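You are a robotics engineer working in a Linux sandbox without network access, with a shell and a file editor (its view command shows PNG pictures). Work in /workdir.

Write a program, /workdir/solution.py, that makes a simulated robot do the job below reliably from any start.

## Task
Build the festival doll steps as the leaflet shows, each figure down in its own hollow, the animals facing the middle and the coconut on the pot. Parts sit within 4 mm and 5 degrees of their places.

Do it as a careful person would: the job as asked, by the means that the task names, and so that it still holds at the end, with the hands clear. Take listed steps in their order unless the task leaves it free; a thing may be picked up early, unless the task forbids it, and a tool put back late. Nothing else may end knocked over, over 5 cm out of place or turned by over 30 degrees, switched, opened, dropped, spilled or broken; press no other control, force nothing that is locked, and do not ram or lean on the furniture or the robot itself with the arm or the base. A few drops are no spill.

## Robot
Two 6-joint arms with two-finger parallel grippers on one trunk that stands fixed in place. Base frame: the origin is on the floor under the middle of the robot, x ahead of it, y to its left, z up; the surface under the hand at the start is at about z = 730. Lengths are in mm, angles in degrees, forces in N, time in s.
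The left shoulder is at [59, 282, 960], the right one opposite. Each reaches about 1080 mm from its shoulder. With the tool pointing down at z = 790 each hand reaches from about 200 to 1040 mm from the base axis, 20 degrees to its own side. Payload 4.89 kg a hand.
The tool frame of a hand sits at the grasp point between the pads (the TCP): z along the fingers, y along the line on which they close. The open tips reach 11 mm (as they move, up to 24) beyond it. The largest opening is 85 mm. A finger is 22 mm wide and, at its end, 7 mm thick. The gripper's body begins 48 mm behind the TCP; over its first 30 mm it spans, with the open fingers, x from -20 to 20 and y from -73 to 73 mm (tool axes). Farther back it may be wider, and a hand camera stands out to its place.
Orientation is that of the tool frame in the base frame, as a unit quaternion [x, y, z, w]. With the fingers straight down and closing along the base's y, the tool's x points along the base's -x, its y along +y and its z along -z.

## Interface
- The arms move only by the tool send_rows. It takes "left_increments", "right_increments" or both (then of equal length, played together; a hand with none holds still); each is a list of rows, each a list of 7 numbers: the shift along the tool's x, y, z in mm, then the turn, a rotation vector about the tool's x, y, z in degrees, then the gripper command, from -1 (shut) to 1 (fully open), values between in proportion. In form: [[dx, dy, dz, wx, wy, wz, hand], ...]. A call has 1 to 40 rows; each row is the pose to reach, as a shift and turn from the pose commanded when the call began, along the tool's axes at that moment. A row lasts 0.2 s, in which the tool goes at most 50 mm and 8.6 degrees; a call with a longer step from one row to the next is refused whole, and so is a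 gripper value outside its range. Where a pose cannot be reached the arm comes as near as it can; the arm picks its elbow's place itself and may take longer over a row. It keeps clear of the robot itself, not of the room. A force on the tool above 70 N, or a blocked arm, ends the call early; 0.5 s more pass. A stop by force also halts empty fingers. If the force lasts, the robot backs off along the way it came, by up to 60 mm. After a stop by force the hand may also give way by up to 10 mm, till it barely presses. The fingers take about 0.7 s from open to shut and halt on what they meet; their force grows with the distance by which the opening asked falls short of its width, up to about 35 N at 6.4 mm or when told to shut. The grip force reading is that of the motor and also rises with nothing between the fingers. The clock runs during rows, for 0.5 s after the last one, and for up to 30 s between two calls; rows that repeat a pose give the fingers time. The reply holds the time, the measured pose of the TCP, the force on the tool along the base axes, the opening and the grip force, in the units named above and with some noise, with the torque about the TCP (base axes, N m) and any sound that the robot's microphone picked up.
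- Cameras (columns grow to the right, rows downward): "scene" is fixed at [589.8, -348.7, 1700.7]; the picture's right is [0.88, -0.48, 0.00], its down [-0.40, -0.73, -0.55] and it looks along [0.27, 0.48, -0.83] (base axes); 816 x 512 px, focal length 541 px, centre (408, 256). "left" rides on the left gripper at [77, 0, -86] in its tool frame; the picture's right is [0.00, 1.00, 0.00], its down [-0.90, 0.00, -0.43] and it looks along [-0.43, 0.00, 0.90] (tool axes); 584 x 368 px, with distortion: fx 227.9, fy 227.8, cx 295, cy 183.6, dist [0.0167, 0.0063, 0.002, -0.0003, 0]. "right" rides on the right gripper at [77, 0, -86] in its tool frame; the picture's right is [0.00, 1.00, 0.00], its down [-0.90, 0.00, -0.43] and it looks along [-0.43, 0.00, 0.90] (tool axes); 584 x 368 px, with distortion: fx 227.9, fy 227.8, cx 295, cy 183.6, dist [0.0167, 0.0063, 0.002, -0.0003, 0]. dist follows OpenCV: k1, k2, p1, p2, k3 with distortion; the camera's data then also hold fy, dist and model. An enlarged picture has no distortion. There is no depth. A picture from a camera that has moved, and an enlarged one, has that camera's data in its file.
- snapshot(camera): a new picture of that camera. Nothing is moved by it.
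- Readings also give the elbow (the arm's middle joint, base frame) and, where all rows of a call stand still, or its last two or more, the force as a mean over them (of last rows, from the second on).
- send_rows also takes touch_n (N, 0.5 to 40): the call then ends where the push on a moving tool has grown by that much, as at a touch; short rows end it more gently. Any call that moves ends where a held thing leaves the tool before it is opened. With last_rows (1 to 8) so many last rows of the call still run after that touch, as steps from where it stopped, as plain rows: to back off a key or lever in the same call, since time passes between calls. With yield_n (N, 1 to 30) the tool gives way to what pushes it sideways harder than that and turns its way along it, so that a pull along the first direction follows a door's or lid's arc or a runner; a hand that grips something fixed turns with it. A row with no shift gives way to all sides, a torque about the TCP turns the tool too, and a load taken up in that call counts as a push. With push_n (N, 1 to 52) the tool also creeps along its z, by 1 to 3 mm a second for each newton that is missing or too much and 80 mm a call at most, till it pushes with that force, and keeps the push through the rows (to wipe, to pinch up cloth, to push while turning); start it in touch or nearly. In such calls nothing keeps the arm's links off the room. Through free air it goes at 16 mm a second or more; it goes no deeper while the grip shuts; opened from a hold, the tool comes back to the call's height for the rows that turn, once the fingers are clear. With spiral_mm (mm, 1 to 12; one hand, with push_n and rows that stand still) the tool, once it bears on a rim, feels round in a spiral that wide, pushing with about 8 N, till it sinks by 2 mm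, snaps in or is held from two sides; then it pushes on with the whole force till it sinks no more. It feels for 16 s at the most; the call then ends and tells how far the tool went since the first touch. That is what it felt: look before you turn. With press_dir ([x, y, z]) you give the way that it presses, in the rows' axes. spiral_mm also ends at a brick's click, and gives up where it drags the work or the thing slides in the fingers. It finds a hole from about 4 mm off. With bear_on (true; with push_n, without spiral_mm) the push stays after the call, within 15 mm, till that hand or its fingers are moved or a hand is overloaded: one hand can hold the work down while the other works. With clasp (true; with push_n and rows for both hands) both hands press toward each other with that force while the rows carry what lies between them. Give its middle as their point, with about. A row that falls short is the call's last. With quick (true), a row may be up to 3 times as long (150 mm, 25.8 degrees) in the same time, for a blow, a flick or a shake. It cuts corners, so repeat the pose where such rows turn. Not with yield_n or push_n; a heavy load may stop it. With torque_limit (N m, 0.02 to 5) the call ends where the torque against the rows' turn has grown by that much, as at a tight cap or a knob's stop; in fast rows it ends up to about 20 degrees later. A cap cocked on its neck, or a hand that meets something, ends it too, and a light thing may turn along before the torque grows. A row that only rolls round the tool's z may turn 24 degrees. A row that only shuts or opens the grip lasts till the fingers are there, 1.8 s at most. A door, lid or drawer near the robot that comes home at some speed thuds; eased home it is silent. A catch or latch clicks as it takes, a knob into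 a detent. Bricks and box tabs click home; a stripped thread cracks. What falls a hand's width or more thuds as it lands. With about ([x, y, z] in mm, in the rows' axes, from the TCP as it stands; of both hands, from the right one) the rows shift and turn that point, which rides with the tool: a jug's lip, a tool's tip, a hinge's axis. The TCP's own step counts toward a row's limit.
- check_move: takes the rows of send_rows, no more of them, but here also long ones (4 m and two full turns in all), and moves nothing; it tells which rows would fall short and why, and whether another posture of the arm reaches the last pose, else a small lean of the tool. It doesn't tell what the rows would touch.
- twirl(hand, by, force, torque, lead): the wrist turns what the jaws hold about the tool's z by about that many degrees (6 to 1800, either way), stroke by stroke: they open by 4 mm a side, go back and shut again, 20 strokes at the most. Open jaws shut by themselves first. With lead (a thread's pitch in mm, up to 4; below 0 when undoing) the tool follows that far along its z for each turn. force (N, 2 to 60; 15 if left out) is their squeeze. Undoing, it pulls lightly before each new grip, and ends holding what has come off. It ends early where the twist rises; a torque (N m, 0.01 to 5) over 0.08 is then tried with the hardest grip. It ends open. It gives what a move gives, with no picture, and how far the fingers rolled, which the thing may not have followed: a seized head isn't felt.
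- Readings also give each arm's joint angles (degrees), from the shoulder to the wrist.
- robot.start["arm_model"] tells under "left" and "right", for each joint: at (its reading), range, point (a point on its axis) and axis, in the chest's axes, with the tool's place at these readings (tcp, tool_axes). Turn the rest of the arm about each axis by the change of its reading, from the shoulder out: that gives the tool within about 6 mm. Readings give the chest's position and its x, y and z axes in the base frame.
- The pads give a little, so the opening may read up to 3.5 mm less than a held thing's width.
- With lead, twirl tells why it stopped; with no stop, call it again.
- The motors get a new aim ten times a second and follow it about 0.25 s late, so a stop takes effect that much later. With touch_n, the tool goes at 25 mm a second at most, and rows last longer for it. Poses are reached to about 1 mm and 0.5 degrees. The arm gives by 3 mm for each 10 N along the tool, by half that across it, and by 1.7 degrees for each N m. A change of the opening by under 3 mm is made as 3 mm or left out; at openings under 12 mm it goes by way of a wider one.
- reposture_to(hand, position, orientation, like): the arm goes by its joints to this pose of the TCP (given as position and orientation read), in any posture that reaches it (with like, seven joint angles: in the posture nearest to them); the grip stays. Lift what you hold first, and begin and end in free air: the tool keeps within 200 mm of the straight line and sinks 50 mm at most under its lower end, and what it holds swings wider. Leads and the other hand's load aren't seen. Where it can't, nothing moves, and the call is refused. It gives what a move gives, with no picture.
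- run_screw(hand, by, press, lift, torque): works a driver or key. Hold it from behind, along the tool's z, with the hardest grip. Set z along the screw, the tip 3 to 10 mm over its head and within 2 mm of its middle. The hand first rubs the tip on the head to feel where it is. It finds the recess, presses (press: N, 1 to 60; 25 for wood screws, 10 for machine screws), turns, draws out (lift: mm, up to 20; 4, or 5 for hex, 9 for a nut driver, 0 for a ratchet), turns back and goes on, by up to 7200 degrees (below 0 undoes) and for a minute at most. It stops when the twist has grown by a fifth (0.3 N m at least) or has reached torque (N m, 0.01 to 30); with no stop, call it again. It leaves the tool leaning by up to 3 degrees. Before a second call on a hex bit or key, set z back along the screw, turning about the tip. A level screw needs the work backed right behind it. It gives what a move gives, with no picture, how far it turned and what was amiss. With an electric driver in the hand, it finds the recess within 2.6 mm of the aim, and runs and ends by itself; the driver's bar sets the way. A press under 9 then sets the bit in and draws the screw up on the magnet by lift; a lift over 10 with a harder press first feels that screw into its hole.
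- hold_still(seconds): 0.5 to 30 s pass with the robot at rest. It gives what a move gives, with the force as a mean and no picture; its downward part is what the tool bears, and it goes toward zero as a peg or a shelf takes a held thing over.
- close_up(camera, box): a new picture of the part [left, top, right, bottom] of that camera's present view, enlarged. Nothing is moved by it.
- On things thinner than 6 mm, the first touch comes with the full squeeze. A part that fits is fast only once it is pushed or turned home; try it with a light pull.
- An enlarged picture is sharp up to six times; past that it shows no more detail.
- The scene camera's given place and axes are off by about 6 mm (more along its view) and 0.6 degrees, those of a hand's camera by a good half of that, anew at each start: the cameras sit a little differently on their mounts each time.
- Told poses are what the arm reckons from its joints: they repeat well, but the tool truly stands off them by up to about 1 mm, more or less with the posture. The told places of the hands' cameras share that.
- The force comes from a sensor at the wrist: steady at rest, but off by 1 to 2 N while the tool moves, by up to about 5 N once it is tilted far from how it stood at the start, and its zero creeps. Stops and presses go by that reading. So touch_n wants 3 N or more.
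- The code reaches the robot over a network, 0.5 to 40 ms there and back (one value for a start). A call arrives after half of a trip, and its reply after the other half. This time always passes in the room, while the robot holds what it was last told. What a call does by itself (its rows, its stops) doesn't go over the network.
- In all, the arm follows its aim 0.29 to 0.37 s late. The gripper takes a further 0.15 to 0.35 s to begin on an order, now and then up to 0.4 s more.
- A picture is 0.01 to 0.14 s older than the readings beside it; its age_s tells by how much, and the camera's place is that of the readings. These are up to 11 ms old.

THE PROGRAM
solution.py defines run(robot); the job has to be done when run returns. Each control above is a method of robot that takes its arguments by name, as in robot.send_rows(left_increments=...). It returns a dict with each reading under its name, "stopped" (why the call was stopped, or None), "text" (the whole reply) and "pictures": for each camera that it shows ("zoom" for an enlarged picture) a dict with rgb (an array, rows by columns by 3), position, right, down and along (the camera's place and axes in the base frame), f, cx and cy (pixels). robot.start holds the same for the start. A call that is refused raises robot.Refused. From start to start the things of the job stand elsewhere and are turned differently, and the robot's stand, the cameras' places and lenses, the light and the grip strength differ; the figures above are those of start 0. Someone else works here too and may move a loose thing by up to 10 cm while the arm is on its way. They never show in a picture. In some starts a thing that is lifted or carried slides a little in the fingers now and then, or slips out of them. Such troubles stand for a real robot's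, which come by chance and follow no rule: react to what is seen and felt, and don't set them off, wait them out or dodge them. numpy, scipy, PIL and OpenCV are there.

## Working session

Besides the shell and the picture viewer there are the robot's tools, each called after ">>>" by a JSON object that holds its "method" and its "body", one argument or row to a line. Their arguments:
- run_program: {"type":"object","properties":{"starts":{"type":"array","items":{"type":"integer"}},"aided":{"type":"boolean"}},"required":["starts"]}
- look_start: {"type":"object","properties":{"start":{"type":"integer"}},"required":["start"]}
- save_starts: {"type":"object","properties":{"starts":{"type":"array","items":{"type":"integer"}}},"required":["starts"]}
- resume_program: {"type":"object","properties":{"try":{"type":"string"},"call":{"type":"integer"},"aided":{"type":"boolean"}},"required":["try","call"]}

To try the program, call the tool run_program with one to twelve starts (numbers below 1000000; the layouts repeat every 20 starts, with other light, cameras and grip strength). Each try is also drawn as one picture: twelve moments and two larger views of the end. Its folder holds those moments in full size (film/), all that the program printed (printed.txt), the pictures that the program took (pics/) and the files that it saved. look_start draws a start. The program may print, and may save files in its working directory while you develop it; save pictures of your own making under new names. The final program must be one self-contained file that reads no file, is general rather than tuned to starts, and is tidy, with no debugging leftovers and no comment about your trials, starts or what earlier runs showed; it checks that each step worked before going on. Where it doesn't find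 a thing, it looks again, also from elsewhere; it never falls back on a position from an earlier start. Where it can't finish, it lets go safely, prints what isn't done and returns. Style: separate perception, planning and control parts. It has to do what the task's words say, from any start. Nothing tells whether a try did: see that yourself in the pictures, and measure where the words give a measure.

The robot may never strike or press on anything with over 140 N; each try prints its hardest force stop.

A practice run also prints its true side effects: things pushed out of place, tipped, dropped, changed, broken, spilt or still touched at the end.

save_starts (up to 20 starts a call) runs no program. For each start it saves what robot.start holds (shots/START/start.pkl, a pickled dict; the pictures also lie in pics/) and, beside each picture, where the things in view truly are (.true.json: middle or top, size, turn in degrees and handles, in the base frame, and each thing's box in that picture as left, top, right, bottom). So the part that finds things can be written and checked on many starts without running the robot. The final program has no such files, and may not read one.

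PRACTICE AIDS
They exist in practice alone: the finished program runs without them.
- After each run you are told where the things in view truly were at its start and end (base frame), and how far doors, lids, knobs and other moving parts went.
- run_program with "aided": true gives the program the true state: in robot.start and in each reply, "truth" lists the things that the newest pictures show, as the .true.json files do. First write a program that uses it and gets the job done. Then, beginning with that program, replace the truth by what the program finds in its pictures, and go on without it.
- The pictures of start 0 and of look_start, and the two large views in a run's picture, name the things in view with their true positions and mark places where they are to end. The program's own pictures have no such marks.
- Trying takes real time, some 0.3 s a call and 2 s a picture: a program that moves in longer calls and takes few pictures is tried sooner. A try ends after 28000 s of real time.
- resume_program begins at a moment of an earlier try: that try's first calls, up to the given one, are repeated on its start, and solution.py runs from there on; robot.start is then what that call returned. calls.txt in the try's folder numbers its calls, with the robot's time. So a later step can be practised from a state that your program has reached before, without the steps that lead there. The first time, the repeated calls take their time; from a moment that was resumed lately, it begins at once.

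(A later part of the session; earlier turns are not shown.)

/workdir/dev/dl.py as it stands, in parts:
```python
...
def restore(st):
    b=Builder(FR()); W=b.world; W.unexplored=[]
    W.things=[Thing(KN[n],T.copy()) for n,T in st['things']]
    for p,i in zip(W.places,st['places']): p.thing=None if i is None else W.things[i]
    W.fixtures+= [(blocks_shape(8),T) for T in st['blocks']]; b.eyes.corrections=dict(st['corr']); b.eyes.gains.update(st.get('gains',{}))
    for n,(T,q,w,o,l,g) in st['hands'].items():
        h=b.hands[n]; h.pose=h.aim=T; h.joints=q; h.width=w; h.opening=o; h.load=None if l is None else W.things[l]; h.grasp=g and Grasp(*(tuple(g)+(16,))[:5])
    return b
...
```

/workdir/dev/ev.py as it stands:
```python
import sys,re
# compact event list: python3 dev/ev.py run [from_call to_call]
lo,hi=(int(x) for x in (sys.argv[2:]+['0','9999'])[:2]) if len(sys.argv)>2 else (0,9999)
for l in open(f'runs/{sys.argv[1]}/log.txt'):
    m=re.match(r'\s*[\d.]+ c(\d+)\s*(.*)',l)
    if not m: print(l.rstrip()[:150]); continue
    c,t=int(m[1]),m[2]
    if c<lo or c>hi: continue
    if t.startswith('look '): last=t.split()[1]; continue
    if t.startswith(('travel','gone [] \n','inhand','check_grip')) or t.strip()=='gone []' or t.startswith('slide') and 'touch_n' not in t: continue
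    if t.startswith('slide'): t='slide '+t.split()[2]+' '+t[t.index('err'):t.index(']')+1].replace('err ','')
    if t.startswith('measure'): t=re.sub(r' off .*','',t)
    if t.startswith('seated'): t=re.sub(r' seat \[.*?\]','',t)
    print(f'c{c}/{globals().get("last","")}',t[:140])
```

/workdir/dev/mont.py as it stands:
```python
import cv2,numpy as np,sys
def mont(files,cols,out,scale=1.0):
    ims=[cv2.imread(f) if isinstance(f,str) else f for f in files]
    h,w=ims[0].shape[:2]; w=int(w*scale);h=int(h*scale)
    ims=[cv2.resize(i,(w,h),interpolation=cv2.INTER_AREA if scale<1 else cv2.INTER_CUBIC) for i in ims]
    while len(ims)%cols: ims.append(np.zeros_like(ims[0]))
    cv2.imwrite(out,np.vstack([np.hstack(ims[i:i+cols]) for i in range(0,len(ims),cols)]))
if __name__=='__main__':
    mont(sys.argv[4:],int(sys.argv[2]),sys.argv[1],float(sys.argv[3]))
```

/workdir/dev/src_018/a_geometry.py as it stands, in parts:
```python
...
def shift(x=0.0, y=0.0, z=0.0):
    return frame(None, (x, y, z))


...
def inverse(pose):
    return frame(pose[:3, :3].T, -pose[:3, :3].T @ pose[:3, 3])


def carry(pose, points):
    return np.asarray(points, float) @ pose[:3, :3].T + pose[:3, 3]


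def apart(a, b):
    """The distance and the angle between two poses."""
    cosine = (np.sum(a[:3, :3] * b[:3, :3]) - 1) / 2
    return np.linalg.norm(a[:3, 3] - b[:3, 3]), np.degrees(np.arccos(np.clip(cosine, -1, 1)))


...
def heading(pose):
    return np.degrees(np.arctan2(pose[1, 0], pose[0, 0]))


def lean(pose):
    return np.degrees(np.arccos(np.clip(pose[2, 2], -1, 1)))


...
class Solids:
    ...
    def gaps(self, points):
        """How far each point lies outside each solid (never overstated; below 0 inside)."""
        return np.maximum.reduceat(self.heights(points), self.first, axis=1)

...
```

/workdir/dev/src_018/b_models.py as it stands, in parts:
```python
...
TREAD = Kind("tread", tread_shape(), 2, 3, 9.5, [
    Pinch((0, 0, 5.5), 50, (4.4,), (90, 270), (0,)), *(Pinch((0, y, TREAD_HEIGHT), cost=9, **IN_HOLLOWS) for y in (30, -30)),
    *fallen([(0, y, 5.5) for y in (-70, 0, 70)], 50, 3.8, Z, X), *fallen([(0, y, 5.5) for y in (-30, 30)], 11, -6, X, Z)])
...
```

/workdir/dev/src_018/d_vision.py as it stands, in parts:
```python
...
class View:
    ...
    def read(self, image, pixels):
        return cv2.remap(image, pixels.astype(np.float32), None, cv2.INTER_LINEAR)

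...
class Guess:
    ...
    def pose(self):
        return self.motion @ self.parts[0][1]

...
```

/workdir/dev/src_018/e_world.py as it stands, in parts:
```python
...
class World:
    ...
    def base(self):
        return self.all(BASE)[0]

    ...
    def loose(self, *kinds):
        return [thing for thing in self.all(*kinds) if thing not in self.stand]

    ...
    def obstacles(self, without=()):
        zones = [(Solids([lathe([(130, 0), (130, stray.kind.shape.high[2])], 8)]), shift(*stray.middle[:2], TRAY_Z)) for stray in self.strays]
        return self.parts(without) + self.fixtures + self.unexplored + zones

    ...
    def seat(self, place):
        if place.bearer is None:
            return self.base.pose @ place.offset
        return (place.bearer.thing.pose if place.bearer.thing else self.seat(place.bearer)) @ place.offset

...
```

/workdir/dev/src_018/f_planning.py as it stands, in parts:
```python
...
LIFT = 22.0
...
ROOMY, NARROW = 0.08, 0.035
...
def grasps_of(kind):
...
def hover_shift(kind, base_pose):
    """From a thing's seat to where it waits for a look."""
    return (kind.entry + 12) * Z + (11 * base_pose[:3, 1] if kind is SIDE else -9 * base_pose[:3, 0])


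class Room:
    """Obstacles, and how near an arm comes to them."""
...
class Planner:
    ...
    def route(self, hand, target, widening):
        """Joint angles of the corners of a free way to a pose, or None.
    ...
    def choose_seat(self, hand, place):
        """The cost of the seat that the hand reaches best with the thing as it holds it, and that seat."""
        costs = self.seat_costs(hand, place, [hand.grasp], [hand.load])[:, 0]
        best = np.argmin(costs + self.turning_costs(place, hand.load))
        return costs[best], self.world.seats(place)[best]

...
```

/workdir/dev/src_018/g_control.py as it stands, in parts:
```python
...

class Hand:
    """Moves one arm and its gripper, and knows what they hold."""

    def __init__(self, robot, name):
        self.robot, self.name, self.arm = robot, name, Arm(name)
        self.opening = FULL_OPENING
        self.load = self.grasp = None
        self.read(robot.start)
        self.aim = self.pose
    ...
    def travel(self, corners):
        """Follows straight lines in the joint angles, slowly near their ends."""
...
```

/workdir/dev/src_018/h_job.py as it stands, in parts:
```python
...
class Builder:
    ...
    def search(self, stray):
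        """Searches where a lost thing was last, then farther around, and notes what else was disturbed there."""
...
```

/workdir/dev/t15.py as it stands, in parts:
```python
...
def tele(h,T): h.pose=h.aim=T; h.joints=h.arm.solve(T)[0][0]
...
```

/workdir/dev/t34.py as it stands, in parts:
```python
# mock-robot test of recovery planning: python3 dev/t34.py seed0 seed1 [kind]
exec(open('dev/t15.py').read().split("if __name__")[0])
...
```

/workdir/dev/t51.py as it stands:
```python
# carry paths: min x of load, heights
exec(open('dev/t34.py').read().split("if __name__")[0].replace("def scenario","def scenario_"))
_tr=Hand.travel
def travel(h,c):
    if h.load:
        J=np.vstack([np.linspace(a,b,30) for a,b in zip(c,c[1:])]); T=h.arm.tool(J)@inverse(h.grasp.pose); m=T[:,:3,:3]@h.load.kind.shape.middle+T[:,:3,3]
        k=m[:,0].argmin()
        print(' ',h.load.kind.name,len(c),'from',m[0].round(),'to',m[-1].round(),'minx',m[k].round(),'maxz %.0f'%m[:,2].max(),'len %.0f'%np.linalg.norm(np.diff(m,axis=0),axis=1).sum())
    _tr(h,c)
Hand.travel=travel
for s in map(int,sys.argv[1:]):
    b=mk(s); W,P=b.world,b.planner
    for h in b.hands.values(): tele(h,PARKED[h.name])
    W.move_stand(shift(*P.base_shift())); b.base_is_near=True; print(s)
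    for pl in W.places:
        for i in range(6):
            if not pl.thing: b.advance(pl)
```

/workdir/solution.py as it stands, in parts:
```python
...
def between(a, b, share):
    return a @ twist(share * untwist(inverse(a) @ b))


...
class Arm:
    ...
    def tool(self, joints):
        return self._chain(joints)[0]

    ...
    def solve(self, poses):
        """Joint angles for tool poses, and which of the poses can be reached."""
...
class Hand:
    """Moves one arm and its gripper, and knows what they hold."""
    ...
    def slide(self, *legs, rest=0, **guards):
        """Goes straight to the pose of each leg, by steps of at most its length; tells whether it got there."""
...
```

```bash
cd /workdir; sed -i '2s/.*/exec(open("dev\/t34.py").read().rsplit("if __name__",1)[0])/' dev/t51.py; python3 dev/t51.py 3 8
```

```text
3
  side 4 from [898. 518. 827.] to [859. 345. 827.] minx [853. 344. 860.] maxz 867 len 256
  side 4 from [937. 518. 827.] to [856. 149. 827.] minx [856. 149. 827.] maxz 1023 len 669
  arch 3 from [950. -93. 818.] to [760. -60. 900.] minx [760. -60. 900.] maxz 900 len 235
  arch 3 from [760. -60. 900.] to [922. 235. 929.] minx [760. -60. 900.] maxz 1006 len 426
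  apron 4 from [859. 517. 775.] to [772. 238. 806.] minx [772. 238. 896.] maxz 896 len 477
  tread 3 from [661. 514. 765.] to [786. 237. 806.] minx [661. 514. 765.] maxz 896 len 427
  tread 3 from [735. 515. 766.] to [838. 236. 846.] minx [716. 508. 863.] maxz 863 len 403
  tread 3 from [809. 516. 765.] to [889. 235. 886.] minx [771. 502. 931.] maxz 931 len 470
  pot 4 from [ 682. -139.  779.] to [889. 235. 901.] minx [ 682. -139.  779.] maxz 939 len 564
  parrot 4 from [774.  36. 786.] to [891. 298. 908.] minx [759.  41. 867.] maxz 985 len 468
  parrot 4 from [857. -88. 786.] to [888. 173. 908.] minx [853. -86. 828.] maxz 948 len 374
  coconut 3 from [ 679. -199.  778.] to [889. 235. 930.] minx [ 679. -199.  778.] maxz 1006 len 615
  tower 4 from [863. -28. 789.] to [838. 236. 872.] minx [838. 236. 962.] maxz 962 len 460
  elephant 3 from [690.  41. 783.] to [839. 295. 865.] minx [690.  41. 783.] maxz 980 len 465
  elephant 3 from [ 762. -203.  783.] to [836. 178. 865.] minx [ 728. -201.  934.] maxz 934 len 576
  drum 3 from [689. -19. 783.] to [786. 237. 825.] minx [689. -19. 783.] maxz 915 len 397
  cow 4 from [772. -84. 787.] to [787. 296. 829.] minx [770. 294. 893.] maxz 893 len 541
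  cow 3 from [ 858. -148.  787.] to [784. 179. 829.] minx [784. 179. 919.] maxz 919 len 460
  basket 4 from [866.  32. 782.] to [732. 238. 782.] minx [732. 238. 872.] maxz 982 len 543
  lamp 3 from [685. -79. 786.] to [733. 298. 786.] minx [685. -79. 786.] maxz 883 len 498
  lamp 3 from [ 767. -143.  786.] to [730. 178. 786.] minx [720. 180. 843.] maxz 843 len 401
8
  side 3 from [903. 509. 827.] to [854. 326. 827.] minx [854. 326. 917.] maxz 917 len 302
  side 4 from [942. 511. 827.] to [844. 130. 827.] minx [844. 130. 917.] maxz 1024 len 684
  arch 3 from [959. -93. 818.] to [913. 214. 929.] minx [913. 214. 929.] maxz 954 len 449
  apron 4 from [864. 507. 775.] to [763. 222. 805.] minx [763. 222. 896.] maxz 896 len 466
  tread 4 from [814. 505. 765.] to [777. 221. 806.] minx [777. 221. 806.] maxz 896 len 472
  tread 3 from [666. 498. 766.] to [829. 218. 846.] minx [666. 498. 856.] maxz 857 len 421
  tread 4 from [740. 502. 765.] to [880. 215. 886.] minx [740. 502. 765.] maxz 925 len 459
  pot 3 from [ 693. -148.  779.] to [880. 215. 901.] minx [ 693. -148.  779.] maxz 991 len 558
  parrot 4 from [779.  30. 786.] to [884. 277. 908.] minx [764.  35. 867.] maxz 984 len 452
  parrot 4 from [866. -91. 786.] to [877. 153. 908.] minx [866. -91. 786.] maxz 966 len 397
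  coconut 3 from [ 692. -208.  778.] to [880. 215. 930.] minx [ 692. -208.  778.] maxz 968 len 546
  tower 4 from [870. -31. 790.] to [829. 218. 872.] minx [829. 218. 962.] maxz 962 len 474
  elephant 3 from [694.  32. 783.] to [832. 276. 865.] minx [694.  32. 783.] maxz 980 len 453
  elephant 3 from [ 775. -210.  783.] to [825. 160. 865.] minx [ 740. -207.  938.] maxz 938 len 559
  drum 3 from [695. -28. 783.] to [777. 221. 825.] minx [695. -28. 783.] maxz 915 len 386
  cow 3 from [781. -90. 787.] to [780. 279. 829.] minx [726. 276. 984.] maxz 984 len 594
  cow 4 from [ 869. -151.  787.] to [774. 163. 829.] minx [774. 163. 919.] maxz 919 len 472
  basket 4 from [871.  29. 782.] to [723. 224. 782.] minx [723. 224. 872.] maxz 984 len 542
  lamp 3 from [694. -88. 785.] to [726. 284. 785.] minx [694. -88. 785.] maxz 882 len 492
  lamp 3 from [ 778. -150.  786.] to [720. 164. 785.] minx [720. 164. 785.] maxz 876 len 433
```

```bash
cd /workdir; cat > dev/t52.py <<'EOF'
import glob,re,numpy as np
for f in sorted(glob.glob('runs/01[4-9]_*/log.txt')+glob.glob('runs/02*/log.txt')):
    L=open(f).read().split('\n'); out=[]; n=0; cur=None
    for i,l in enumerate(L):
        w=l.split()
        if ' reach ' in l: k=w[w.index('reach')+2]; wd=w[-2]
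        if ' close True' in l: n+=1; cur=np.zeros(6); first=True
        if 'PROVOKE' in l: cur=None
        if cur is None: continue
        if 'slipped out' in l: out.append(f'{k}{wd}:DROP'); cur=None
        elif ' inhand True' in l:
            d=np.array(re.search(r'\[(.*?)\]',l)[1].split(),float)
            if np.linalg.norm(d[:3])>3.5: out.append(f'{k}{wd}:{d[2]:.0f}/{np.linalg.norm(d[:2]):.0f}')
    if n>8: print(f[5:16],n,' '.join(out))
EOF
python3 dev/t52.py | cut -c1-250
```

```text
014_start0/ 9 
014_start13 21 
014_start2/ 9 
016_start20 20 
016_start21 17 side8:DROP side8:-4/15 side8:-18/11 side8:0/4 apron7:-4/11 tread31.6:DROP tread31.6:DROP tread31.6:DROP tread31.6:DROP
016_start23 13 apron7:-12/10 tread31.6:DROP
016_start24 22 parrot14.8:-4/2 coconut27:-3/3
016_start26 30 arch7:-0/5 parrot21.4:DROP parrot21.4:3/4 parrot32.9:DROP lamp26:-4/0
016_start27 14 side8:-2/4 apron7:-17/6 tread31.6:-12/10 tread31.6:DROP apron7:-5/1
016_start28 18 apron7:-10/14
016_start29 24 arch7:-4/9 apron7:-8/9 apron7:5/1 apron7:-7/10 apron7:7/7 parrot21.4:3/3 coconut27:-3/3
016_start31 13 apron7:-5/5 apron7:-4/0 apron7:-4/3 apron7:-5/2 apron7:-6/3 apron7:-4/2 tread31.6:DROP
016_start36 11 tread31.6:DROP tread31.6:DROP basket32:-4/1
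017_start41 21 arch7:2/3 coconut27:3/3
017_start42 21 arch7:0/5 coconut27:3/3
017_start43 10 arch7:-4/3 tread31.6:DROP
017_start44 22 tread50:-5/0 tread50:DROP coconut27:3/2
017_start45 20 side8:-10/1 parrot13.8:-3/2 coconut27:4/2 elephant43.2:6/1
017_start46 21 side8:-18/8 tread31.6:DROP coconut27:2/3
017_start47 20 coconut27:4/4
017_start49 21 
018_start50 34 tread50:-6/1 tread50:-0/7 parrot13.8:-4/1 coconut26.6:DROP
018_start51 14 side8:2/4 side8:9/9 side8:-4/3 side8:4/7
018_start52 29 side8:-4/5 tower21:4/7 tower21:-2/6 tower21:-3/3 parrot21.4:-0/4
018_start53 27 
018_start54 25 side8:-16/4
018_start56 32 parrot21.4:2/5 parrot21.4:-2/8 tower21:DROP drum32:DROP
018_start57 25 parrot21.4:1/5 parrot21.4:DROP parrot13.8:-0/4 parrot13.8:1/4
018_start58 24 arch7:2/3
018_start59 34 side8:-1/4 arch7:-0/5
```

```bash
cd /workdir; for r in 017_start43 017_start46 016_start36; do grep -n -B7 -A1 "tread slipped" runs/$r/log.txt | head -9 | cut -c1-170; done; ls runs/017_start43 runs/017_start43/ov | head -20; head -c 1500 runs/017_start43/calls.txt
```

```text
231- 315.3 c148   gone [] 
232- 318.8 c149   slide left True {'touch_n': 6} err [0.1 0.1 0.0 0.2 0.1 -0.1] F [-0.3, -0.3, -0.1] w48.0
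233- 320.8 c150   close True w31.6/31.6 [-0.2, -0.6, 3.0]
234- 322.0 c151  slide left True  err [-0.4 -0.1 0.2 0.2 0.1 -0.1] F [-0.5, 0.0, -1.5] w31.6
235- 322.0 c151  put
236- 325.6 c152   STOPPED stopped in row 12 (left hand): the held thing left the tool; the commanded pose is now the measured one
237- 325.6 c152   check_grip w0.0/31.6
238: 327.0 c153   TROUBLE put the tread slipped out of the fingers
239- 327.0 c153  search
207- 291.7 c129   gone [] 
208- 295.2 c130   slide left True {'touch_n': 6} err [0.2 -0.6 0.5 -0.2 0.1 -0.1] F [0.6, 0.6, 0.4] w47.3
209- 296.7 c131   close True w31.7/31.6 [0.8, 0.2, 0.6]
210- 297.9 c132  slide left True  err [-0.1 -0.5 0.1 -0.0 -0.3 0.0] F [1.1, 0.8, -0.5] w31.7
211- 297.9 c132  put
212- 301.4 c133   STOPPED stopped in row 11 (left hand): the held thing left the tool; the commanded pose is now the measured one
213- 301.4 c133   check_grip w0.0/31.7
214: 302.9 c134   TROUBLE put the tread slipped out of the fingers
215- 302.9 c134  search
175- 250.2 c110   locate tread True 0.79 [0.3 0.3 -0.3 0.3 -0.3 0.1] (674.0 541.1 738.3 y174.4 l0.3) true[-1.  -1.1 -0.8]y-96.0
176- 250.2 c111   look 49 left f233
177- 250.2 c111   gone [] 
178- 253.7 c112   slide left True {'touch_n': 6} err [-0.3 -0.1 0.1 -0.2 0.3 -0.1] F [-0.3, -0.2, 0.2] w47.4
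179- 255.6 c113   close True w31.7/31.6 [0.1, -0.1, 0.2]
180- 256.9 c114  STOPPED stopped in row 3 (left hand): the held thing left the tool; the commanded pose is now the measured one
181- 256.9 c114  check_grip w0.0/31.7
182: 258.2 c115  TROUBLE advance the tread slipped out of the fingers
183- 258.2 c115  search
runs/017_start43:
calls.txt
film
film.png
log.txt
ov
pics
printed.txt
solution.py

runs/017_start43/ov:
001.jpg
001.pkl
002.jpg
002.pkl
003.jpg
003.pkl
004.jpg
004.pkl
005.jpg
1 2.0 s send_rows
2 2.0 s close_up
3 3.3 s close_up
4 8.5 s send_rows
5 8.5 s close_up
6 12.4 s send_rows
7 12.5 s close_up
8 15.5 s send_rows
9 15.6 s close_up
10 19.6 s send_rows
11 19.6 s close_up
12 25.4 s send_rows
13 26.7 s send_rows
14 26.7 s close_up
15 29.6 s send_rows
16 29.6 s close_up
17 32.5 s send_rows
18 32.5 s close_up
19 44.8 s send_rows
20 44.8 s close_up
21 48.8 s send_rows
22 48.8 s close_up
23 51.9 s send_rows
24 51.9 s close_up
25 56.1 s send_rows
26 56.1 s close_up
27 61.9 s send_rows
28 61.9 s close_up
29 65.0 s send_rows
30 65.0 s close_up
31 65.1 s close_up
32 65.1 s close_up
33 65.2 s close_up
34 68.2 s send_rows
35 68.2 s close_up
36 68.2 s close_up
37 68.3 s close_up
38 68.3 s close_up
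39 101.3 s send_rows
40 101.4 s close_up
41 102.0 s close_up
42 104.8 s send_rows
43 106.8 s send_rows
44 108.6 s send_rows
45 110.4 s send_rows
46 112.0 s send_rows
47 118.3 s send_rows
48 118.3 s close_up
49 119.0 s close_up
50 122.3 s send_rows
51 123.7 s send_rows
52 124.9 s send_rows
53 129.8 s send_rows
54 132.4 s send_rows
55 132.5 s close_up
56 132.5 s close_up
57 138.4 s send_rows
58 140.1 s send_rows
59 141.9 s send_rows
60 141.9 s close_up
61 141.9 s close_up
62 148.1 s send_rows
63 148.1 s close_up
64 148.7 s close_up
65 152.1 s send_rows
66 153.3 s send_rows
67 154.5 s send_rows
68 161.9 s send_rows
69 163.3 s send_rows
70 163.4 s close_up
71 163.4 s close_up
72 169.8 s send_rows
73 171.4 s send_rows
74 173.2 s send_rows
75 173.2 s close_up
76 173.2 s c
```

```bash
cd /workdir; cat > dev/t53.py <<'EOF'
exec(open("dev/t34.py").read().rsplit("if __name__",1)[0])
run,call=sys.argv[1],int(sys.argv[2])
n=[int(l.split()[3]) for l in open(f'runs/{run}/log.txt') if ' look ' in l and int(l.split()[1][1:])<=call][-1]
st=rv('runs/'+run,n).state; b=restore(st); W,P=b.world,b.planner; h=b.hands['left']; t=W.loose(TREAD)[0]
g=min(grasps_of(TREAD),key=lambda g:sum(apart(t.pose@g.pose@shift(0,0,-g.back),h.pose)))
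tele(h,shift(0,0,LIFT)@t.pose@g.pose); h.width=31.6; h.opening=0; h.load=t; h.grasp=replace(g); t.pose=h.pose@inverse(g.pose)
pl=W.places[6]; c,seat=P.choose_seat(h,pl); T=shift(*hover_shift(TREAD,W.base.pose))@seat@g.pose
r=P.route(h,T,ROOMY); print(np.array(r))
src=open('src/g_control.py').read(); ns={}
rows=[]
class H2: pass
exec(src[src.index('class Hand'):].replace('class Hand','class Hand2'),globals())
Hand2.send=lambda s,p,rest=2,**k: rows.extend(p) or True
h2=Hand2(FR(),'left'); h2.aim=h.pose; h2.travel(r)
room=Room(W.obstacles([t])); last=h.pose
for k,p in enumerate(rows):
    q=p@inverse(g.pose); print(k+1,q[:3,3].round(),'yaw %.0f lean %.0f'%(heading(q),lean(q)),'step %.0f %.1f'%apart(last,p),'gap %.0f'%room.gaps(carry(q,TREAD.shape.edge_points),60).min()); last=p
EOF
python3 dev/t53.py 017_start43 150; python3 dev/t53.py 017_start46 131
```

```text
[[-16.87  39.65  91.26 130.58  90.02 -15.9 ]
 [-16.87  32.65  87.59 119.91  90.02 -15.9 ]
 [  5.53  54.13  38.71  92.77  89.99   4.21]
 [  5.53  57.13  38.71  95.77  89.99   4.21]]
1 [737. 515. 774.] yaw -179 lean 0 step 15 0.0 gap 36
2 [738. 516. 804.] yaw -179 lean 0 step 30 0.0 gap 45
3 [737. 515. 834.] yaw -179 lean 0 step 30 0.0 gap 46
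4 [736. 515. 849.] yaw -179 lean 0 step 15 0.0 gap 60
5 [751. 503. 853.] yaw -179 lean 0 step 19 0.1 gap 48
6 [777. 477. 862.] yaw -179 lean 0 step 39 0.3 gap 34
7 [804. 445. 872.] yaw -180 lean 0 step 43 0.3 gap 44
8 [827. 410. 882.] yaw 180 lean 0 step 43 0.3 gap 24
9 [846. 372. 891.] yaw 180 lean 0 step 43 0.3 gap 33
10 [861. 333. 900.] yaw 179 lean 0 step 43 0.3 gap 33
11 [872. 292. 908.] yaw 179 lean 0 step 43 0.3 gap 33
12 [878. 255. 915.] yaw 179 lean 0 step 39 0.3 gap 27
13 [880. 236. 919.] yaw 179 lean 0 step 19 0.1 gap 25
14 [883. 236. 909.] yaw 179 lean 0 step 10 0.0 gap 22
15 [888. 235. 890.] yaw 179 lean 0 step 20 0.0 gap 16
16 [891. 235. 880.] yaw 179 lean 0 step 10 0.0 gap 14
[[-18.95  39.93  90.76 130.5   90.08 -23.2 ]
 [-18.94  32.93  87.14 119.88  90.08 -23.18]
 [  6.56  51.79  43.2   95.01  90.02   6.66]
 [  6.56  54.79  43.2   98.01  90.02   6.66]]
1 [740. 541. 774.] yaw 176 lean 0 step 15 0.0 gap 36
2 [740. 542. 804.] yaw 176 lean 0 step 30 0.0 gap 60
3 [740. 541. 834.] yaw 176 lean 0 step 30 0.0 gap 60
4 [739. 541. 849.] yaw 176 lean 0 step 15 0.0 gap 60
5 [751. 528. 853.] yaw 176 lean 0 step 19 0.2 gap 60
6 [774. 500. 861.] yaw 176 lean 0 step 37 0.5 gap 45
7 [797. 467. 869.] yaw 177 lean 0 step 41 0.5 gap 42
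8 [816. 432. 878.] yaw 177 lean 0 step 41 0.5 gap 21
9 [833. 395. 886.] yaw 178 lean 0 step 41 0.5 gap 28
10 [846. 357. 894.] yaw 178 lean 0 step 41 0.5 gap 27
11 [855. 317. 901.] yaw 179 lean 0 step 41 0.5 gap 32
12 [861. 277. 909.] yaw 179 lean 0 step 41 0.5 gap 26
13 [864. 241. 915.] yaw 180 lean 0 step 37 0.4 gap 24
14 [864. 223. 918.] yaw -180 lean 0 step 19 0.2 gap 24
15 [867. 222. 909.] yaw -180 lean 0 step 10 0.0 gap 21
16 [872. 222. 889.] yaw -180 lean 0 step 20 0.0 gap 16
17 [875. 222. 880.] yaw -180 lean 0 step 10 0.0 gap 13
```

```bash
cd /workdir; cat > dev/exp1.py <<'EOF'

def run(robot):
    h = Hand(robot, "left"); h.opening = 0
    r = np.array([[-16.87,39.65,91.26,130.58,90.02,-15.9],[-16.87,32.65,87.59,119.91,90.02,-15.9],[5.53,54.13,38.71,92.77,89.99,4.21],[5.53,57.13,38.71,95.77,89.99,4.21]])
    T = h.arm.tool(r); up = shift(0, 0, 50)
    r = np.vstack([h.joints, h.arm.solve([up @ t for t in T[1:3]])[0]])
    try: h.travel(r)
    except Trouble as e: print(e)
    print(h.pose[:3, 3], h.width)
    for k in range(3):
        h.read(robot.hold_still(seconds=2)); print(h.width)
    robot.snapshot(camera="left"); robot.snapshot(camera="scene")
EOF
cat src/*.py dev/exp1.py > solution.py
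```

```text
(no output)
```

>>> {"method": "resume_program", "body": {
  "try": "017_start43",
  "call": 151,
  "aided": true
}}

```text
start 43: the program ran to its end; ended at 333 s after 6 calls; force stops 0; side effects: none; picture: runs/019_start43/film.png
truly, at the start (base frame, mm): grooved stand base middle [858.0, 236.0, 739.0], turned -91.0 degrees; stepped side middle [898.0, 518.0, 805.0], turned -89.0 degrees; stepped side middle [937.0, 518.0, 805.0], turned -89.0 degrees; patterned apron middle [859.0, 517.0, 752.0], turned -89.0 degrees; painted arch middle [950.0, -93.0, 795.0], turned -93.0 degrees; stand tread middle [661.0, 514.0, 743.0], turned -89.0 degrees; stand tread middle [735.0, 515.0, 743.0], turned -89.0 degrees; stand tread middle [809.0, 516.0, 743.0], turned -89.0 degrees; toy parrot middle [858.0, -87.0, 764.0], turned -3.0 degrees; toy pot middle [682.0, -137.0, 756.0], turned -93.0 degrees; toy parrot middle [776.0, 38.0, 764.0], turned -3.0 degrees; toy elephant middle [762.0, -202.0, 761.0], turned 177.0 degrees; toy tower middle [864.0, -27.0, 767.0], turned -93.0 degrees; toy elephant middle [691.0, 43.0, 761.0], turned 177.0 degrees; toy cow middle [773.0, -82.0, 765.0], turned -3.0 degrees; toy drum middle [689.0, -17.0, 761.0], turned -93.0 degrees
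truly, at the end (base frame, mm): grooved stand base middle [834.0, 237.0, 739.0], turned -91.0 degrees; stepped side middle [861.0, 334.0, 802.0], turned -1.0 degrees; stepped side middle [856.0, 138.0, 802.0], turned -1.0 degrees; patterned apron middle [781.0, 238.0, 763.0], turned -91.0 degrees; painted arch middle [933.0, 235.0, 889.0], turned -91.0 degrees; stand tread middle [796.0, 238.0, 783.0], turned -91.0 degrees; stand tread middle [978.0, 401.0, 749.0], turned 149.0 degrees; stand tread middle [848.0, 236.0, 823.0], turned -91.0 degrees; toy parrot middle [858.0, -87.0, 764.0], turned -3.0 degrees; toy pot middle [682.0, -137.0, 756.0], turned -93.0 degrees; toy parrot middle [776.0, 38.0, 764.0], turned -3.0 degrees; toy elephant middle [762.0, -202.0, 761.0], turned 177.0 degrees; toy tower middle [864.0, -27.0, 767.0], turned -93.0 degrees; toy elephant middle [691.0, 43.0, 761.0], turned 177.0 degrees; toy cow middle [773.0, -82.0, 765.0], turned -3.0 degrees; toy drum middle [689.0, -17.0, 761.0], turned -93.0 degrees
the left arm was held up on its way
[870.9 273.6 986.9] 0.0
0.0
0.0
0.0
```

```bash
cd /workdir; cat > dev/exp1.py <<'EOF'

def run(robot):
    h = Hand(robot, "left"); h.opening = 0
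    r = np.array([[-16.87,39.65,91.26,130.58,90.02,-15.9],[-16.87,32.65,87.59,119.91,90.02,-15.9],[5.53,54.13,38.71,92.77,89.99,4.21],[5.53,57.13,38.71,95.77,89.99,4.21]])
    T = h.arm.tool(r); up = shift(0, 0, 50)
    a, b = up @ T[1], up @ T[2]
    for k, P in enumerate([a] + [between(a, b, s) for s in np.linspace(0.125, 1, 8)]):
        ok = h.slide((P, 10)); rep = robot.hold_still(seconds=0.5)
        print(k, ok, rep["time"], h.pose[:3, 3].round(), h.width, rep["left_grip_force"], rep["left_contact_force"], rep["left_torque"])
        if k % 2 == 0: robot.close_up(camera="left", box=[100, 100, 480, 368])
        if h.width < 3: break
EOF
cat src/*.py dev/exp1.py > solution.py
```

```text
(no output)
```

>>> {"method": "resume_program", "body": {
  "try": "017_start43",
  "call": 151
}}

```text
start 43: the program ran to its end; ended at 348 s after 23 calls; force stops 0; side effects: go tread is still touched; picture: runs/020_start43/film.png
truly, at the start (base frame, mm): grooved stand base middle [858.0, 236.0, 739.0], turned -91.0 degrees; stepped side middle [898.0, 518.0, 805.0], turned -89.0 degrees; stepped side middle [937.0, 518.0, 805.0], turned -89.0 degrees; patterned apron middle [859.0, 517.0, 752.0], turned -89.0 degrees; painted arch middle [950.0, -93.0, 795.0], turned -93.0 degrees; stand tread middle [661.0, 514.0, 743.0], turned -89.0 degrees; stand tread middle [735.0, 515.0, 743.0], turned -89.0 degrees; stand tread middle [809.0, 516.0, 743.0], turned -89.0 degrees; toy parrot middle [858.0, -87.0, 764.0], turned -3.0 degrees; toy pot middle [682.0, -137.0, 756.0], turned -93.0 degrees; toy parrot middle [776.0, 38.0, 764.0], turned -3.0 degrees; toy elephant middle [762.0, -202.0, 761.0], turned 177.0 degrees; toy tower middle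 [864.0, -27.0, 767.0], turned -93.0 degrees; toy elephant middle [691.0, 43.0, 761.0], turned 177.0 degrees; toy cow middle [773.0, -82.0, 765.0], turned -3.0 degrees; toy drum middle [689.0, -17.0, 761.0], turned -93.0 degrees
truly, at the end (base frame, mm): grooved stand base middle [834.0, 237.0, 739.0], turned -91.0 degrees; stepped side middle [861.0, 334.0, 802.0], turned -1.0 degrees; stepped side middle [856.0, 138.0, 802.0], turned -1.0 degrees; patterned apron middle [781.0, 238.0, 763.0], turned -91.0 degrees; painted arch middle [933.0, 235.0, 889.0], turned -91.0 degrees; stand tread middle [796.0, 238.0, 783.0], turned -91.0 degrees; stand tread middle [880.0, 236.0, 974.0], turned -91.0 degrees; stand tread middle [848.0, 236.0, 823.0], turned -91.0 degrees; toy parrot middle [858.0, -87.0, 764.0], turned -3.0 degrees; toy pot middle [682.0, -137.0, 756.0], turned -93.0 degrees; toy parrot middle [776.0, 38.0, 764.0], turned -3.0 degrees; toy elephant middle [762.0, -202.0, 761.0], turned 177.0 degrees; toy tower middle [864.0, -27.0, 767.0], turned -93.0 degrees; toy elephant middle [691.0, 43.0, 761.0], turned 177.0 degrees; toy cow middle [773.0, -82.0, 765.0], turned -3.0 degrees; toy drum middle [689.0, -17.0, 761.0], turned -93.0 degrees
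0 True 326.4 [737. 486. 928.] 31.6 41.8 [0.1, -0.4, -0.9] [0.0, -0.01, 0.0]
1 True 329.0 [755. 451. 936.] 31.6 42.1 [-0.2, 0.3, -1.2] [-0.07, -0.04, 0.02]
2 True 331.6 [773. 416. 945.] 31.6 42.1 [-0.1, 0.0, -0.7] [-0.02, -0.01, 0.02]
3 True 334.5 [791. 380. 954.] 31.6 42.0 [-0.8, 0.3, -1.1] [-0.08, -0.12, 0.01]
4 True 337.1 [808. 346. 962.] 31.6 41.9 [-0.5, 0.4, -0.9] [-0.09, -0.06, -0.02]
5 True 339.7 [826. 311. 971.] 31.6 41.8 [-0.2, -0.1, -0.6] [-0.01, -0.05, 0.03]
6 True 342.3 [844. 276. 980.] 31.6 42.2 [-0.5, -0.3, -0.9] [0.02, -0.08, 0.01]
7 True 344.9 [861. 242. 989.] 31.6 42.0 [-0.7, 0.1, -1.2] [-0.03, -0.11, 0.0]
8 True 347.5 [879. 206. 998.] 31.6 42.3 [0.2, 0.0, -1.2] [-0.04, 0.04, -0.01]
```

```bash
cd /workdir; cat > dev/exp1.py <<'EOF'

def run(robot):
    h = Hand(robot, "left"); h.opening = 0
    r = np.array([[-16.87,39.65,91.26,130.58,90.02,-15.9],[-16.87,32.65,87.59,119.91,90.02,-15.9],[5.53,54.13,38.71,92.77,89.99,4.21],[5.53,57.13,38.71,95.77,89.99,4.21]])
    T = h.arm.tool(r); up = shift(0, 0, 50)
    a, b = up @ T[1], up @ T[2]
    for step, P in ((20, a), (20, b), (20, a), (30, b), (30, a), (40, b), (40, a), (48, b), (48, a)):
        try: ok = h.slide((P, step), rest=2)
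        except Trouble as e: print(e)
        rep = robot.close_up(camera="left", box=[100, 100, 480, 368])
        t = [t for t in rep["truth"] if "tread" in t["name"] and t["centre"][2] > 850]
        print(step, ok, rep.get("time"), h.pose[:3, 3].round(), h.width, t and (np.array(t[0]["centre"]) - h.pose[:3, 3]).round(1))
        if h.width < 3: break
EOF
cat src/*.py dev/exp1.py > solution.py
```

```text
(no output)
```

>>> {"method": "resume_program", "body": {
  "try": "017_start43",
  "call": 151,
  "aided": true
}}

```text
start 43: the program ran to its end; ended at 350 s after 18 calls; force stops 0; side effects: go tread is still touched; picture: runs/021_start43/film.png
truly, at the start (base frame, mm): grooved stand base middle [858.0, 236.0, 739.0], turned -91.0 degrees; stepped side middle [898.0, 518.0, 805.0], turned -89.0 degrees; stepped side middle [937.0, 518.0, 805.0], turned -89.0 degrees; patterned apron middle [859.0, 517.0, 752.0], turned -89.0 degrees; painted arch middle [950.0, -93.0, 795.0], turned -93.0 degrees; stand tread middle [661.0, 514.0, 743.0], turned -89.0 degrees; stand tread middle [735.0, 515.0, 743.0], turned -89.0 degrees; stand tread middle [809.0, 516.0, 743.0], turned -89.0 degrees; toy parrot middle [858.0, -87.0, 764.0], turned -3.0 degrees; toy pot middle [682.0, -137.0, 756.0], turned -93.0 degrees; toy parrot middle [776.0, 38.0, 764.0], turned -3.0 degrees; toy elephant middle [762.0, -202.0, 761.0], turned 177.0 degrees; toy tower middle [864.0, -27.0, 767.0], turned -93.0 degrees; toy elephant middle [691.0, 43.0, 761.0], turned 177.0 degrees; toy cow middle [773.0, -82.0, 765.0], turned -3.0 degrees; toy drum middle [689.0, -17.0, 761.0], turned -93.0 degrees
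truly, at the end (base frame, mm): grooved stand base middle [834.0, 237.0, 739.0], turned -91.0 degrees; stepped side middle [861.0, 334.0, 802.0], turned -1.0 degrees; stepped side middle [856.0, 138.0, 802.0], turned -1.0 degrees; patterned apron middle [781.0, 238.0, 763.0], turned -91.0 degrees; painted arch middle [933.0, 235.0, 889.0], turned -91.0 degrees; stand tread middle [796.0, 238.0, 783.0], turned -91.0 degrees; stand tread middle [737.0, 515.0, 904.0], turned -89.0 degrees; stand tread middle [848.0, 236.0, 823.0], turned -91.0 degrees; toy parrot middle [858.0, -87.0, 764.0], turned -3.0 degrees; toy pot middle [682.0, -137.0, 756.0], turned -93.0 degrees; toy parrot middle [776.0, 38.0, 764.0], turned -3.0 degrees; toy elephant middle [762.0, -202.0, 761.0], turned 177.0 degrees; toy tower middle [864.0, -27.0, 767.0], turned -93.0 degrees; toy elephant middle [691.0, 43.0, 761.0], turned 177.0 degrees; toy cow middle [773.0, -82.0, 765.0], turned -3.0 degrees; toy drum middle [689.0, -17.0, 761.0], turned -93.0 degrees
20 True None [737. 486. 927.] 31.6 [ -1.1  30.2 -23.4]
20 True None [879. 207. 998.] 31.6 [  0.7  30.4 -23.5]
20 True None [738. 486. 928.] 31.6 [ -1.   30.3 -22.9]
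30 True None [879. 206. 998.] 31.6 [  1.3  29.5 -22.9]
30 True None [736. 485. 928.] 31.6 [ -0.5  29.6 -23.1]
40 True None [879. 206. 998.] 31.6 [  0.6  30.1 -23.8]
40 True None [737. 486. 928.] 31.6 [ -1.1  30.1 -23.2]
48 True None [880. 206. 998.] 31.6 [  0.5  29.5 -23.1]
48 True None [737. 486. 928.] 31.6 [ -0.4  29.5 -23.9]
```

```bash
cd /workdir; cat > dev/exp1.py <<'EOF'

def run(robot):
    h = Hand(robot, "left"); h.opening = 0
    r = np.array([[-16.87,39.65,91.26,130.58,90.02,-15.9],[-16.87,32.65,87.59,119.91,90.02,-15.9],[5.53,54.13,38.71,92.77,89.99,4.21],[5.53,57.13,38.71,95.77,89.99,4.21]])
    r[0] = h.joints
    for k in range(6):
        try: h.travel(r[::-1] if k % 2 == 0 else r) if k else h.slide((h.arm.tool(r[1])[0], 20), rest=2) and h.travel(r[1::-1])
        except Trouble as e: print(e)
        if k == 0: r = r[::-1].copy(); r = r[::-1]
        rep = robot.close_up(camera="left", box=[100, 100, 480, 368])
        t = [t for t in rep["truth"] if "tread" in t["name"] and np.linalg.norm(np.array(t["centre"]) - h.pose[:3, 3]) < 60]
        print(k, h.pose[:3, 3].round(), h.width, t and (np.array(t[0]["centre"]) - h.pose[:3, 3]).round(1))
        if h.width < 3: break
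EOF
cat src/*.py dev/exp1.py > solution.py
```

```text
(no output)
```

>>> {"method": "resume_program", "body": {
  "try": "021_start43",
  "call": 151,
  "aided": true
}}

```text
start 43: the program ran to its end; ended at 347 s after 13 calls; force stops 0; side effects: go tread is still touched; picture: runs/022_start43/film.png
truly, at the start (base frame, mm): grooved stand base middle [858.0, 236.0, 739.0], turned -91.0 degrees; stepped side middle [898.0, 518.0, 805.0], turned -89.0 degrees; stepped side middle [937.0, 518.0, 805.0], turned -89.0 degrees; patterned apron middle [859.0, 517.0, 752.0], turned -89.0 degrees; painted arch middle [950.0, -93.0, 795.0], turned -93.0 degrees; stand tread middle [661.0, 514.0, 743.0], turned -89.0 degrees; stand tread middle [735.0, 515.0, 743.0], turned -89.0 degrees; stand tread middle [809.0, 516.0, 743.0], turned -89.0 degrees; toy parrot middle [858.0, -87.0, 764.0], turned -3.0 degrees; toy pot middle [682.0, -137.0, 756.0], turned -93.0 degrees; toy parrot middle [776.0, 38.0, 764.0], turned -3.0 degrees; toy elephant middle [762.0, -202.0, 761.0], turned 177.0 degrees; toy tower middle [864.0, -27.0, 767.0], turned -93.0 degrees; toy elephant middle [691.0, 43.0, 761.0], turned 177.0 degrees; toy cow middle [773.0, -82.0, 765.0], turned -3.0 degrees; toy drum middle [689.0, -17.0, 761.0], turned -93.0 degrees
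truly, at the end (base frame, mm): grooved stand base middle [834.0, 237.0, 739.0], turned -91.0 degrees; stepped side middle [861.0, 334.0, 802.0], turned -1.0 degrees; stepped side middle [856.0, 138.0, 802.0], turned -1.0 degrees; patterned apron middle [781.0, 238.0, 763.0], turned -91.0 degrees; painted arch middle [933.0, 235.0, 889.0], turned -91.0 degrees; stand tread middle [796.0, 238.0, 783.0], turned -91.0 degrees; stand tread middle [890.0, 235.0, 885.0], turned -92.0 degrees; stand tread middle [848.0, 236.0, 823.0], turned -91.0 degrees; toy parrot middle [858.0, -87.0, 764.0], turned -3.0 degrees; toy pot middle [682.0, -137.0, 756.0], turned -93.0 degrees; toy parrot middle [776.0, 38.0, 764.0], turned -3.0 degrees; toy elephant middle [762.0, -202.0, 761.0], turned 177.0 degrees; toy tower middle [864.0, -27.0, 767.0], turned -93.0 degrees; toy elephant middle [691.0, 43.0, 761.0], turned 177.0 degrees; toy cow middle [773.0, -82.0, 765.0], turned -3.0 degrees; toy drum middle [689.0, -17.0, 761.0], turned -93.0 degrees
0 [737. 485. 788.] 31.6 [ -1.1  29.8 -23.3]
1 [890. 205. 909.] 31.6 [  1.   29.9 -23.2]
2 [738. 485. 789.] 31.6 [ -0.5  29.8 -22.6]
3 [890. 205. 909.] 31.6 [  1.   30.4 -23.8]
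4 [737. 486. 789.] 31.6 [ -0.7  30.  -23.1]
5 [890. 205. 909.] 31.6 [  0.3  30.1 -23.8]
```

```bash
cd /workdir; grep -h -A14 "PROVOKE tread" runs/018_*/log.txt | grep -c PROVOKE;  python3 dev/ev.py 018_start55 135 290 | cut -c1-150 | head -70
```

```text
7
c135/60 seated middle tread True 0.78 off [0.8 -0.0 -1.4 -0.2 -0.4 -0.1] true[ 0.2 -1.5 -0.6]y-93.0
c135/60 ==== FILL top tread cpu78
c135/60 reach left tread (748 479 766 t0 a-152) w 31.6 g9.0
c137/61 locate tread True 0.77 [0.2 -0.3 0.3 0.2 -0.0 0.0] (745.7 509.0 737.4 y-174.8 l0.1) true[ 0.3 -1.   0.1]y-85.0
c139/62 slide True [-0.2 -0.4 0.2 -0.2 -0.1 0.1]
c140/62 close False w0.0/31.6 [0.4, -0.5, -0.2]
c142/62 TROUBLE reach_for the tread was not gripped
c142/62 search
c147/64 discover tread (813.6 517.0 737.3 y-174.0 l0.3) 0.76 true[ 0.4 -1.1  0.2]y-84.0
c147/64 examine
c156/68 discover tread (813.3 516.7 737.7 y-173.8 l0.4) 0.71 true[ 0.7 -0.7 -0.2]y-84.0
c156/68 reach left tread (817 487 766 t0 a-178) w 31.6 g9.0
c159/69 locate tread True 0.79 [0.2 0.2 -0.1 0.1 -0.2 -0.0] (813.5 516.9 737.6 y-173.9 l0.2) true[ 0.5 -0.9 -0.1]y-84.0
c161/70 slide True [0.4 0.3 -0.1 -0.1 -0.2 0.1]
c162/70 close True w31.5/31.6 [0.9, -0.2, 0.7]
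c163/70 put
c163/70 PROVOKE tread 14 17
c168/70 TROUBLE put the tread slipped out of the fingers
c168/70 search
c172/72 discover tread (804.1 228.9 799.6 y176.6 l178.1) 0.66 true[ -2.3  -9.9 -11.1]y-94.0
c172/72 examine
c181/76 discover tread (803.7 229.0 800.6 y-3.5 l178.8) 0.55 true[ -1.8 -10.  -12.1]y-94.0
c181/76 TROUBLE advance the tread cannot be taken as it seems to lie
c181/76 search
c186/78 discover tread (803.9 229.4 800.2 y-3.7 l178.3) 0.59 true[ -2.1 -10.4 -11.7]y-94.0
c186/78 examine
c195/82 discover tread (803.7 228.9 800.5 y-3.4 l178.8) 0.59 true[ -1.8  -9.8 -12. ]y-94.0
c195/82 TROUBLE advance the tread cannot be taken as it seems to lie
c195/82 search
c200/84 discover tread (804.0 229.3 800.3 y-3.7 l178.3) 0.60 true[ -2.1 -10.3 -11.8]y-94.0
c200/84 examine
c209/88 discover tread (803.7 228.8 800.4 y-3.4 l178.9) 0.60 true[ -1.8  -9.8 -11.9]y-94.0
c209/88 TROUBLE advance the tread cannot be taken as it seems to lie
c209/88 search
c214/90 discover tread (800.6 213.2 804.1 y-3.6 l179.6) 0.59 true[  1.4   5.8 -15.6]y-94.0
c214/90 examine
c223/94 discover tread (804.0 228.8 799.8 y176.7 l178.9) 0.65 true[ -2.1  -9.8 -11.3]y-94.0
c223/94 TROUBLE advance the tread cannot be taken as it seems to lie
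c223/94 search
c228/96 discover tread (804.0 229.2 799.9 y176.4 l178.2) 0.62 true[ -2.1 -10.2 -11.4]y-94.0
c228/96 examine
c237/100 discover tread (803.8 228.8 800.3 y-3.4 l178.9) 0.61 true[ -1.9  -9.8 -11.8]y-94.0
c237/100 TROUBLE advance the tread cannot be taken as it seems to lie
c237/100 search
c242/102 discover tread (803.7 229.3 800.6 y176.3 l178.4) 0.62 true[ -1.8 -10.2 -12.1]y-94.0
c242/102 examine
c251/106 discover tread (803.7 228.9 800.4 y176.5 l178.9) 0.59 true[ -1.8  -9.9 -11.9]y-94.0
c251/106 TROUBLE advance the tread cannot be taken as it seems to lie
c251/106 search
c256/108 discover tread (803.2 229.6 800.9 y176.1 l178.5) 0.57 true[ -1.3 -10.5 -12.4]y-94.0
c256/108 examine
c265/112 discover tread (803.9 228.9 800.5 y-3.5 l178.8) 0.59 true[ -2.   -9.9 -12. ]y-94.0
c265/112 TROUBLE advance the tread cannot be taken as it seems to lie
c265/112 search
c270/114 discover tread (804.0 228.9 799.9 y176.5 l178.2) 0.61 true[ -2.2  -9.8 -11.4]y-94.0
c270/114 examine
c279/118 discover tread (803.6 229.0 800.5 y176.5 l179.0) 0.59 true[ -1.7 -10.  -12. ]y-94.0
c279/118 TROUBLE advance the tread cannot be taken as it seems to lie
c279/118 inspect
c282/119 seated left side True 0.41 off [-0.6 0.3 -0.5 -0.0 -0.0 0.3] true[ 1.2 -1.   0.3]y-3.0
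c283/120 seated right side True 0.48 off [0.8 -0.6 -1.5 -0.1 0.2 -0.2] true[-0.2 -0.7  1.5]y-4.0
c284/121 seated arch True 0.46 off [0.5 0.2 -1.4 -0.1 0.3 0.3] true[ 0.3 -0.4 -1. ]y-93.0
c285/122 seated apron True None off [3.3 1.6 -2.2 -0.5 -0.2 -1.2] true[-3.  -2.5  2.1]y-93.0
c286/123 seated low tread False 0.2 off [0.2 -0.2 -0.9 0.0 0.5 -0.0] true[ 0.2 -0.6 -0.8]y-94.0
c287/124 seated middle tread True 0.69 off [1.3 0.3 -1.7 0.1 -0.6 -0.1] true[-0.4 -0.8 -0.2]y-94.0
c287/124 ==== FILL low tread cpu413
c287/124 search
```

```bash
cd /workdir; python3 dev/mont.py view/a.png 3 0.9 $(for n in 66 68 70 71 72 73; do printf "runs/018_start55/ov/%03d.jpg " $n; done)
```

```text
(no output)
```

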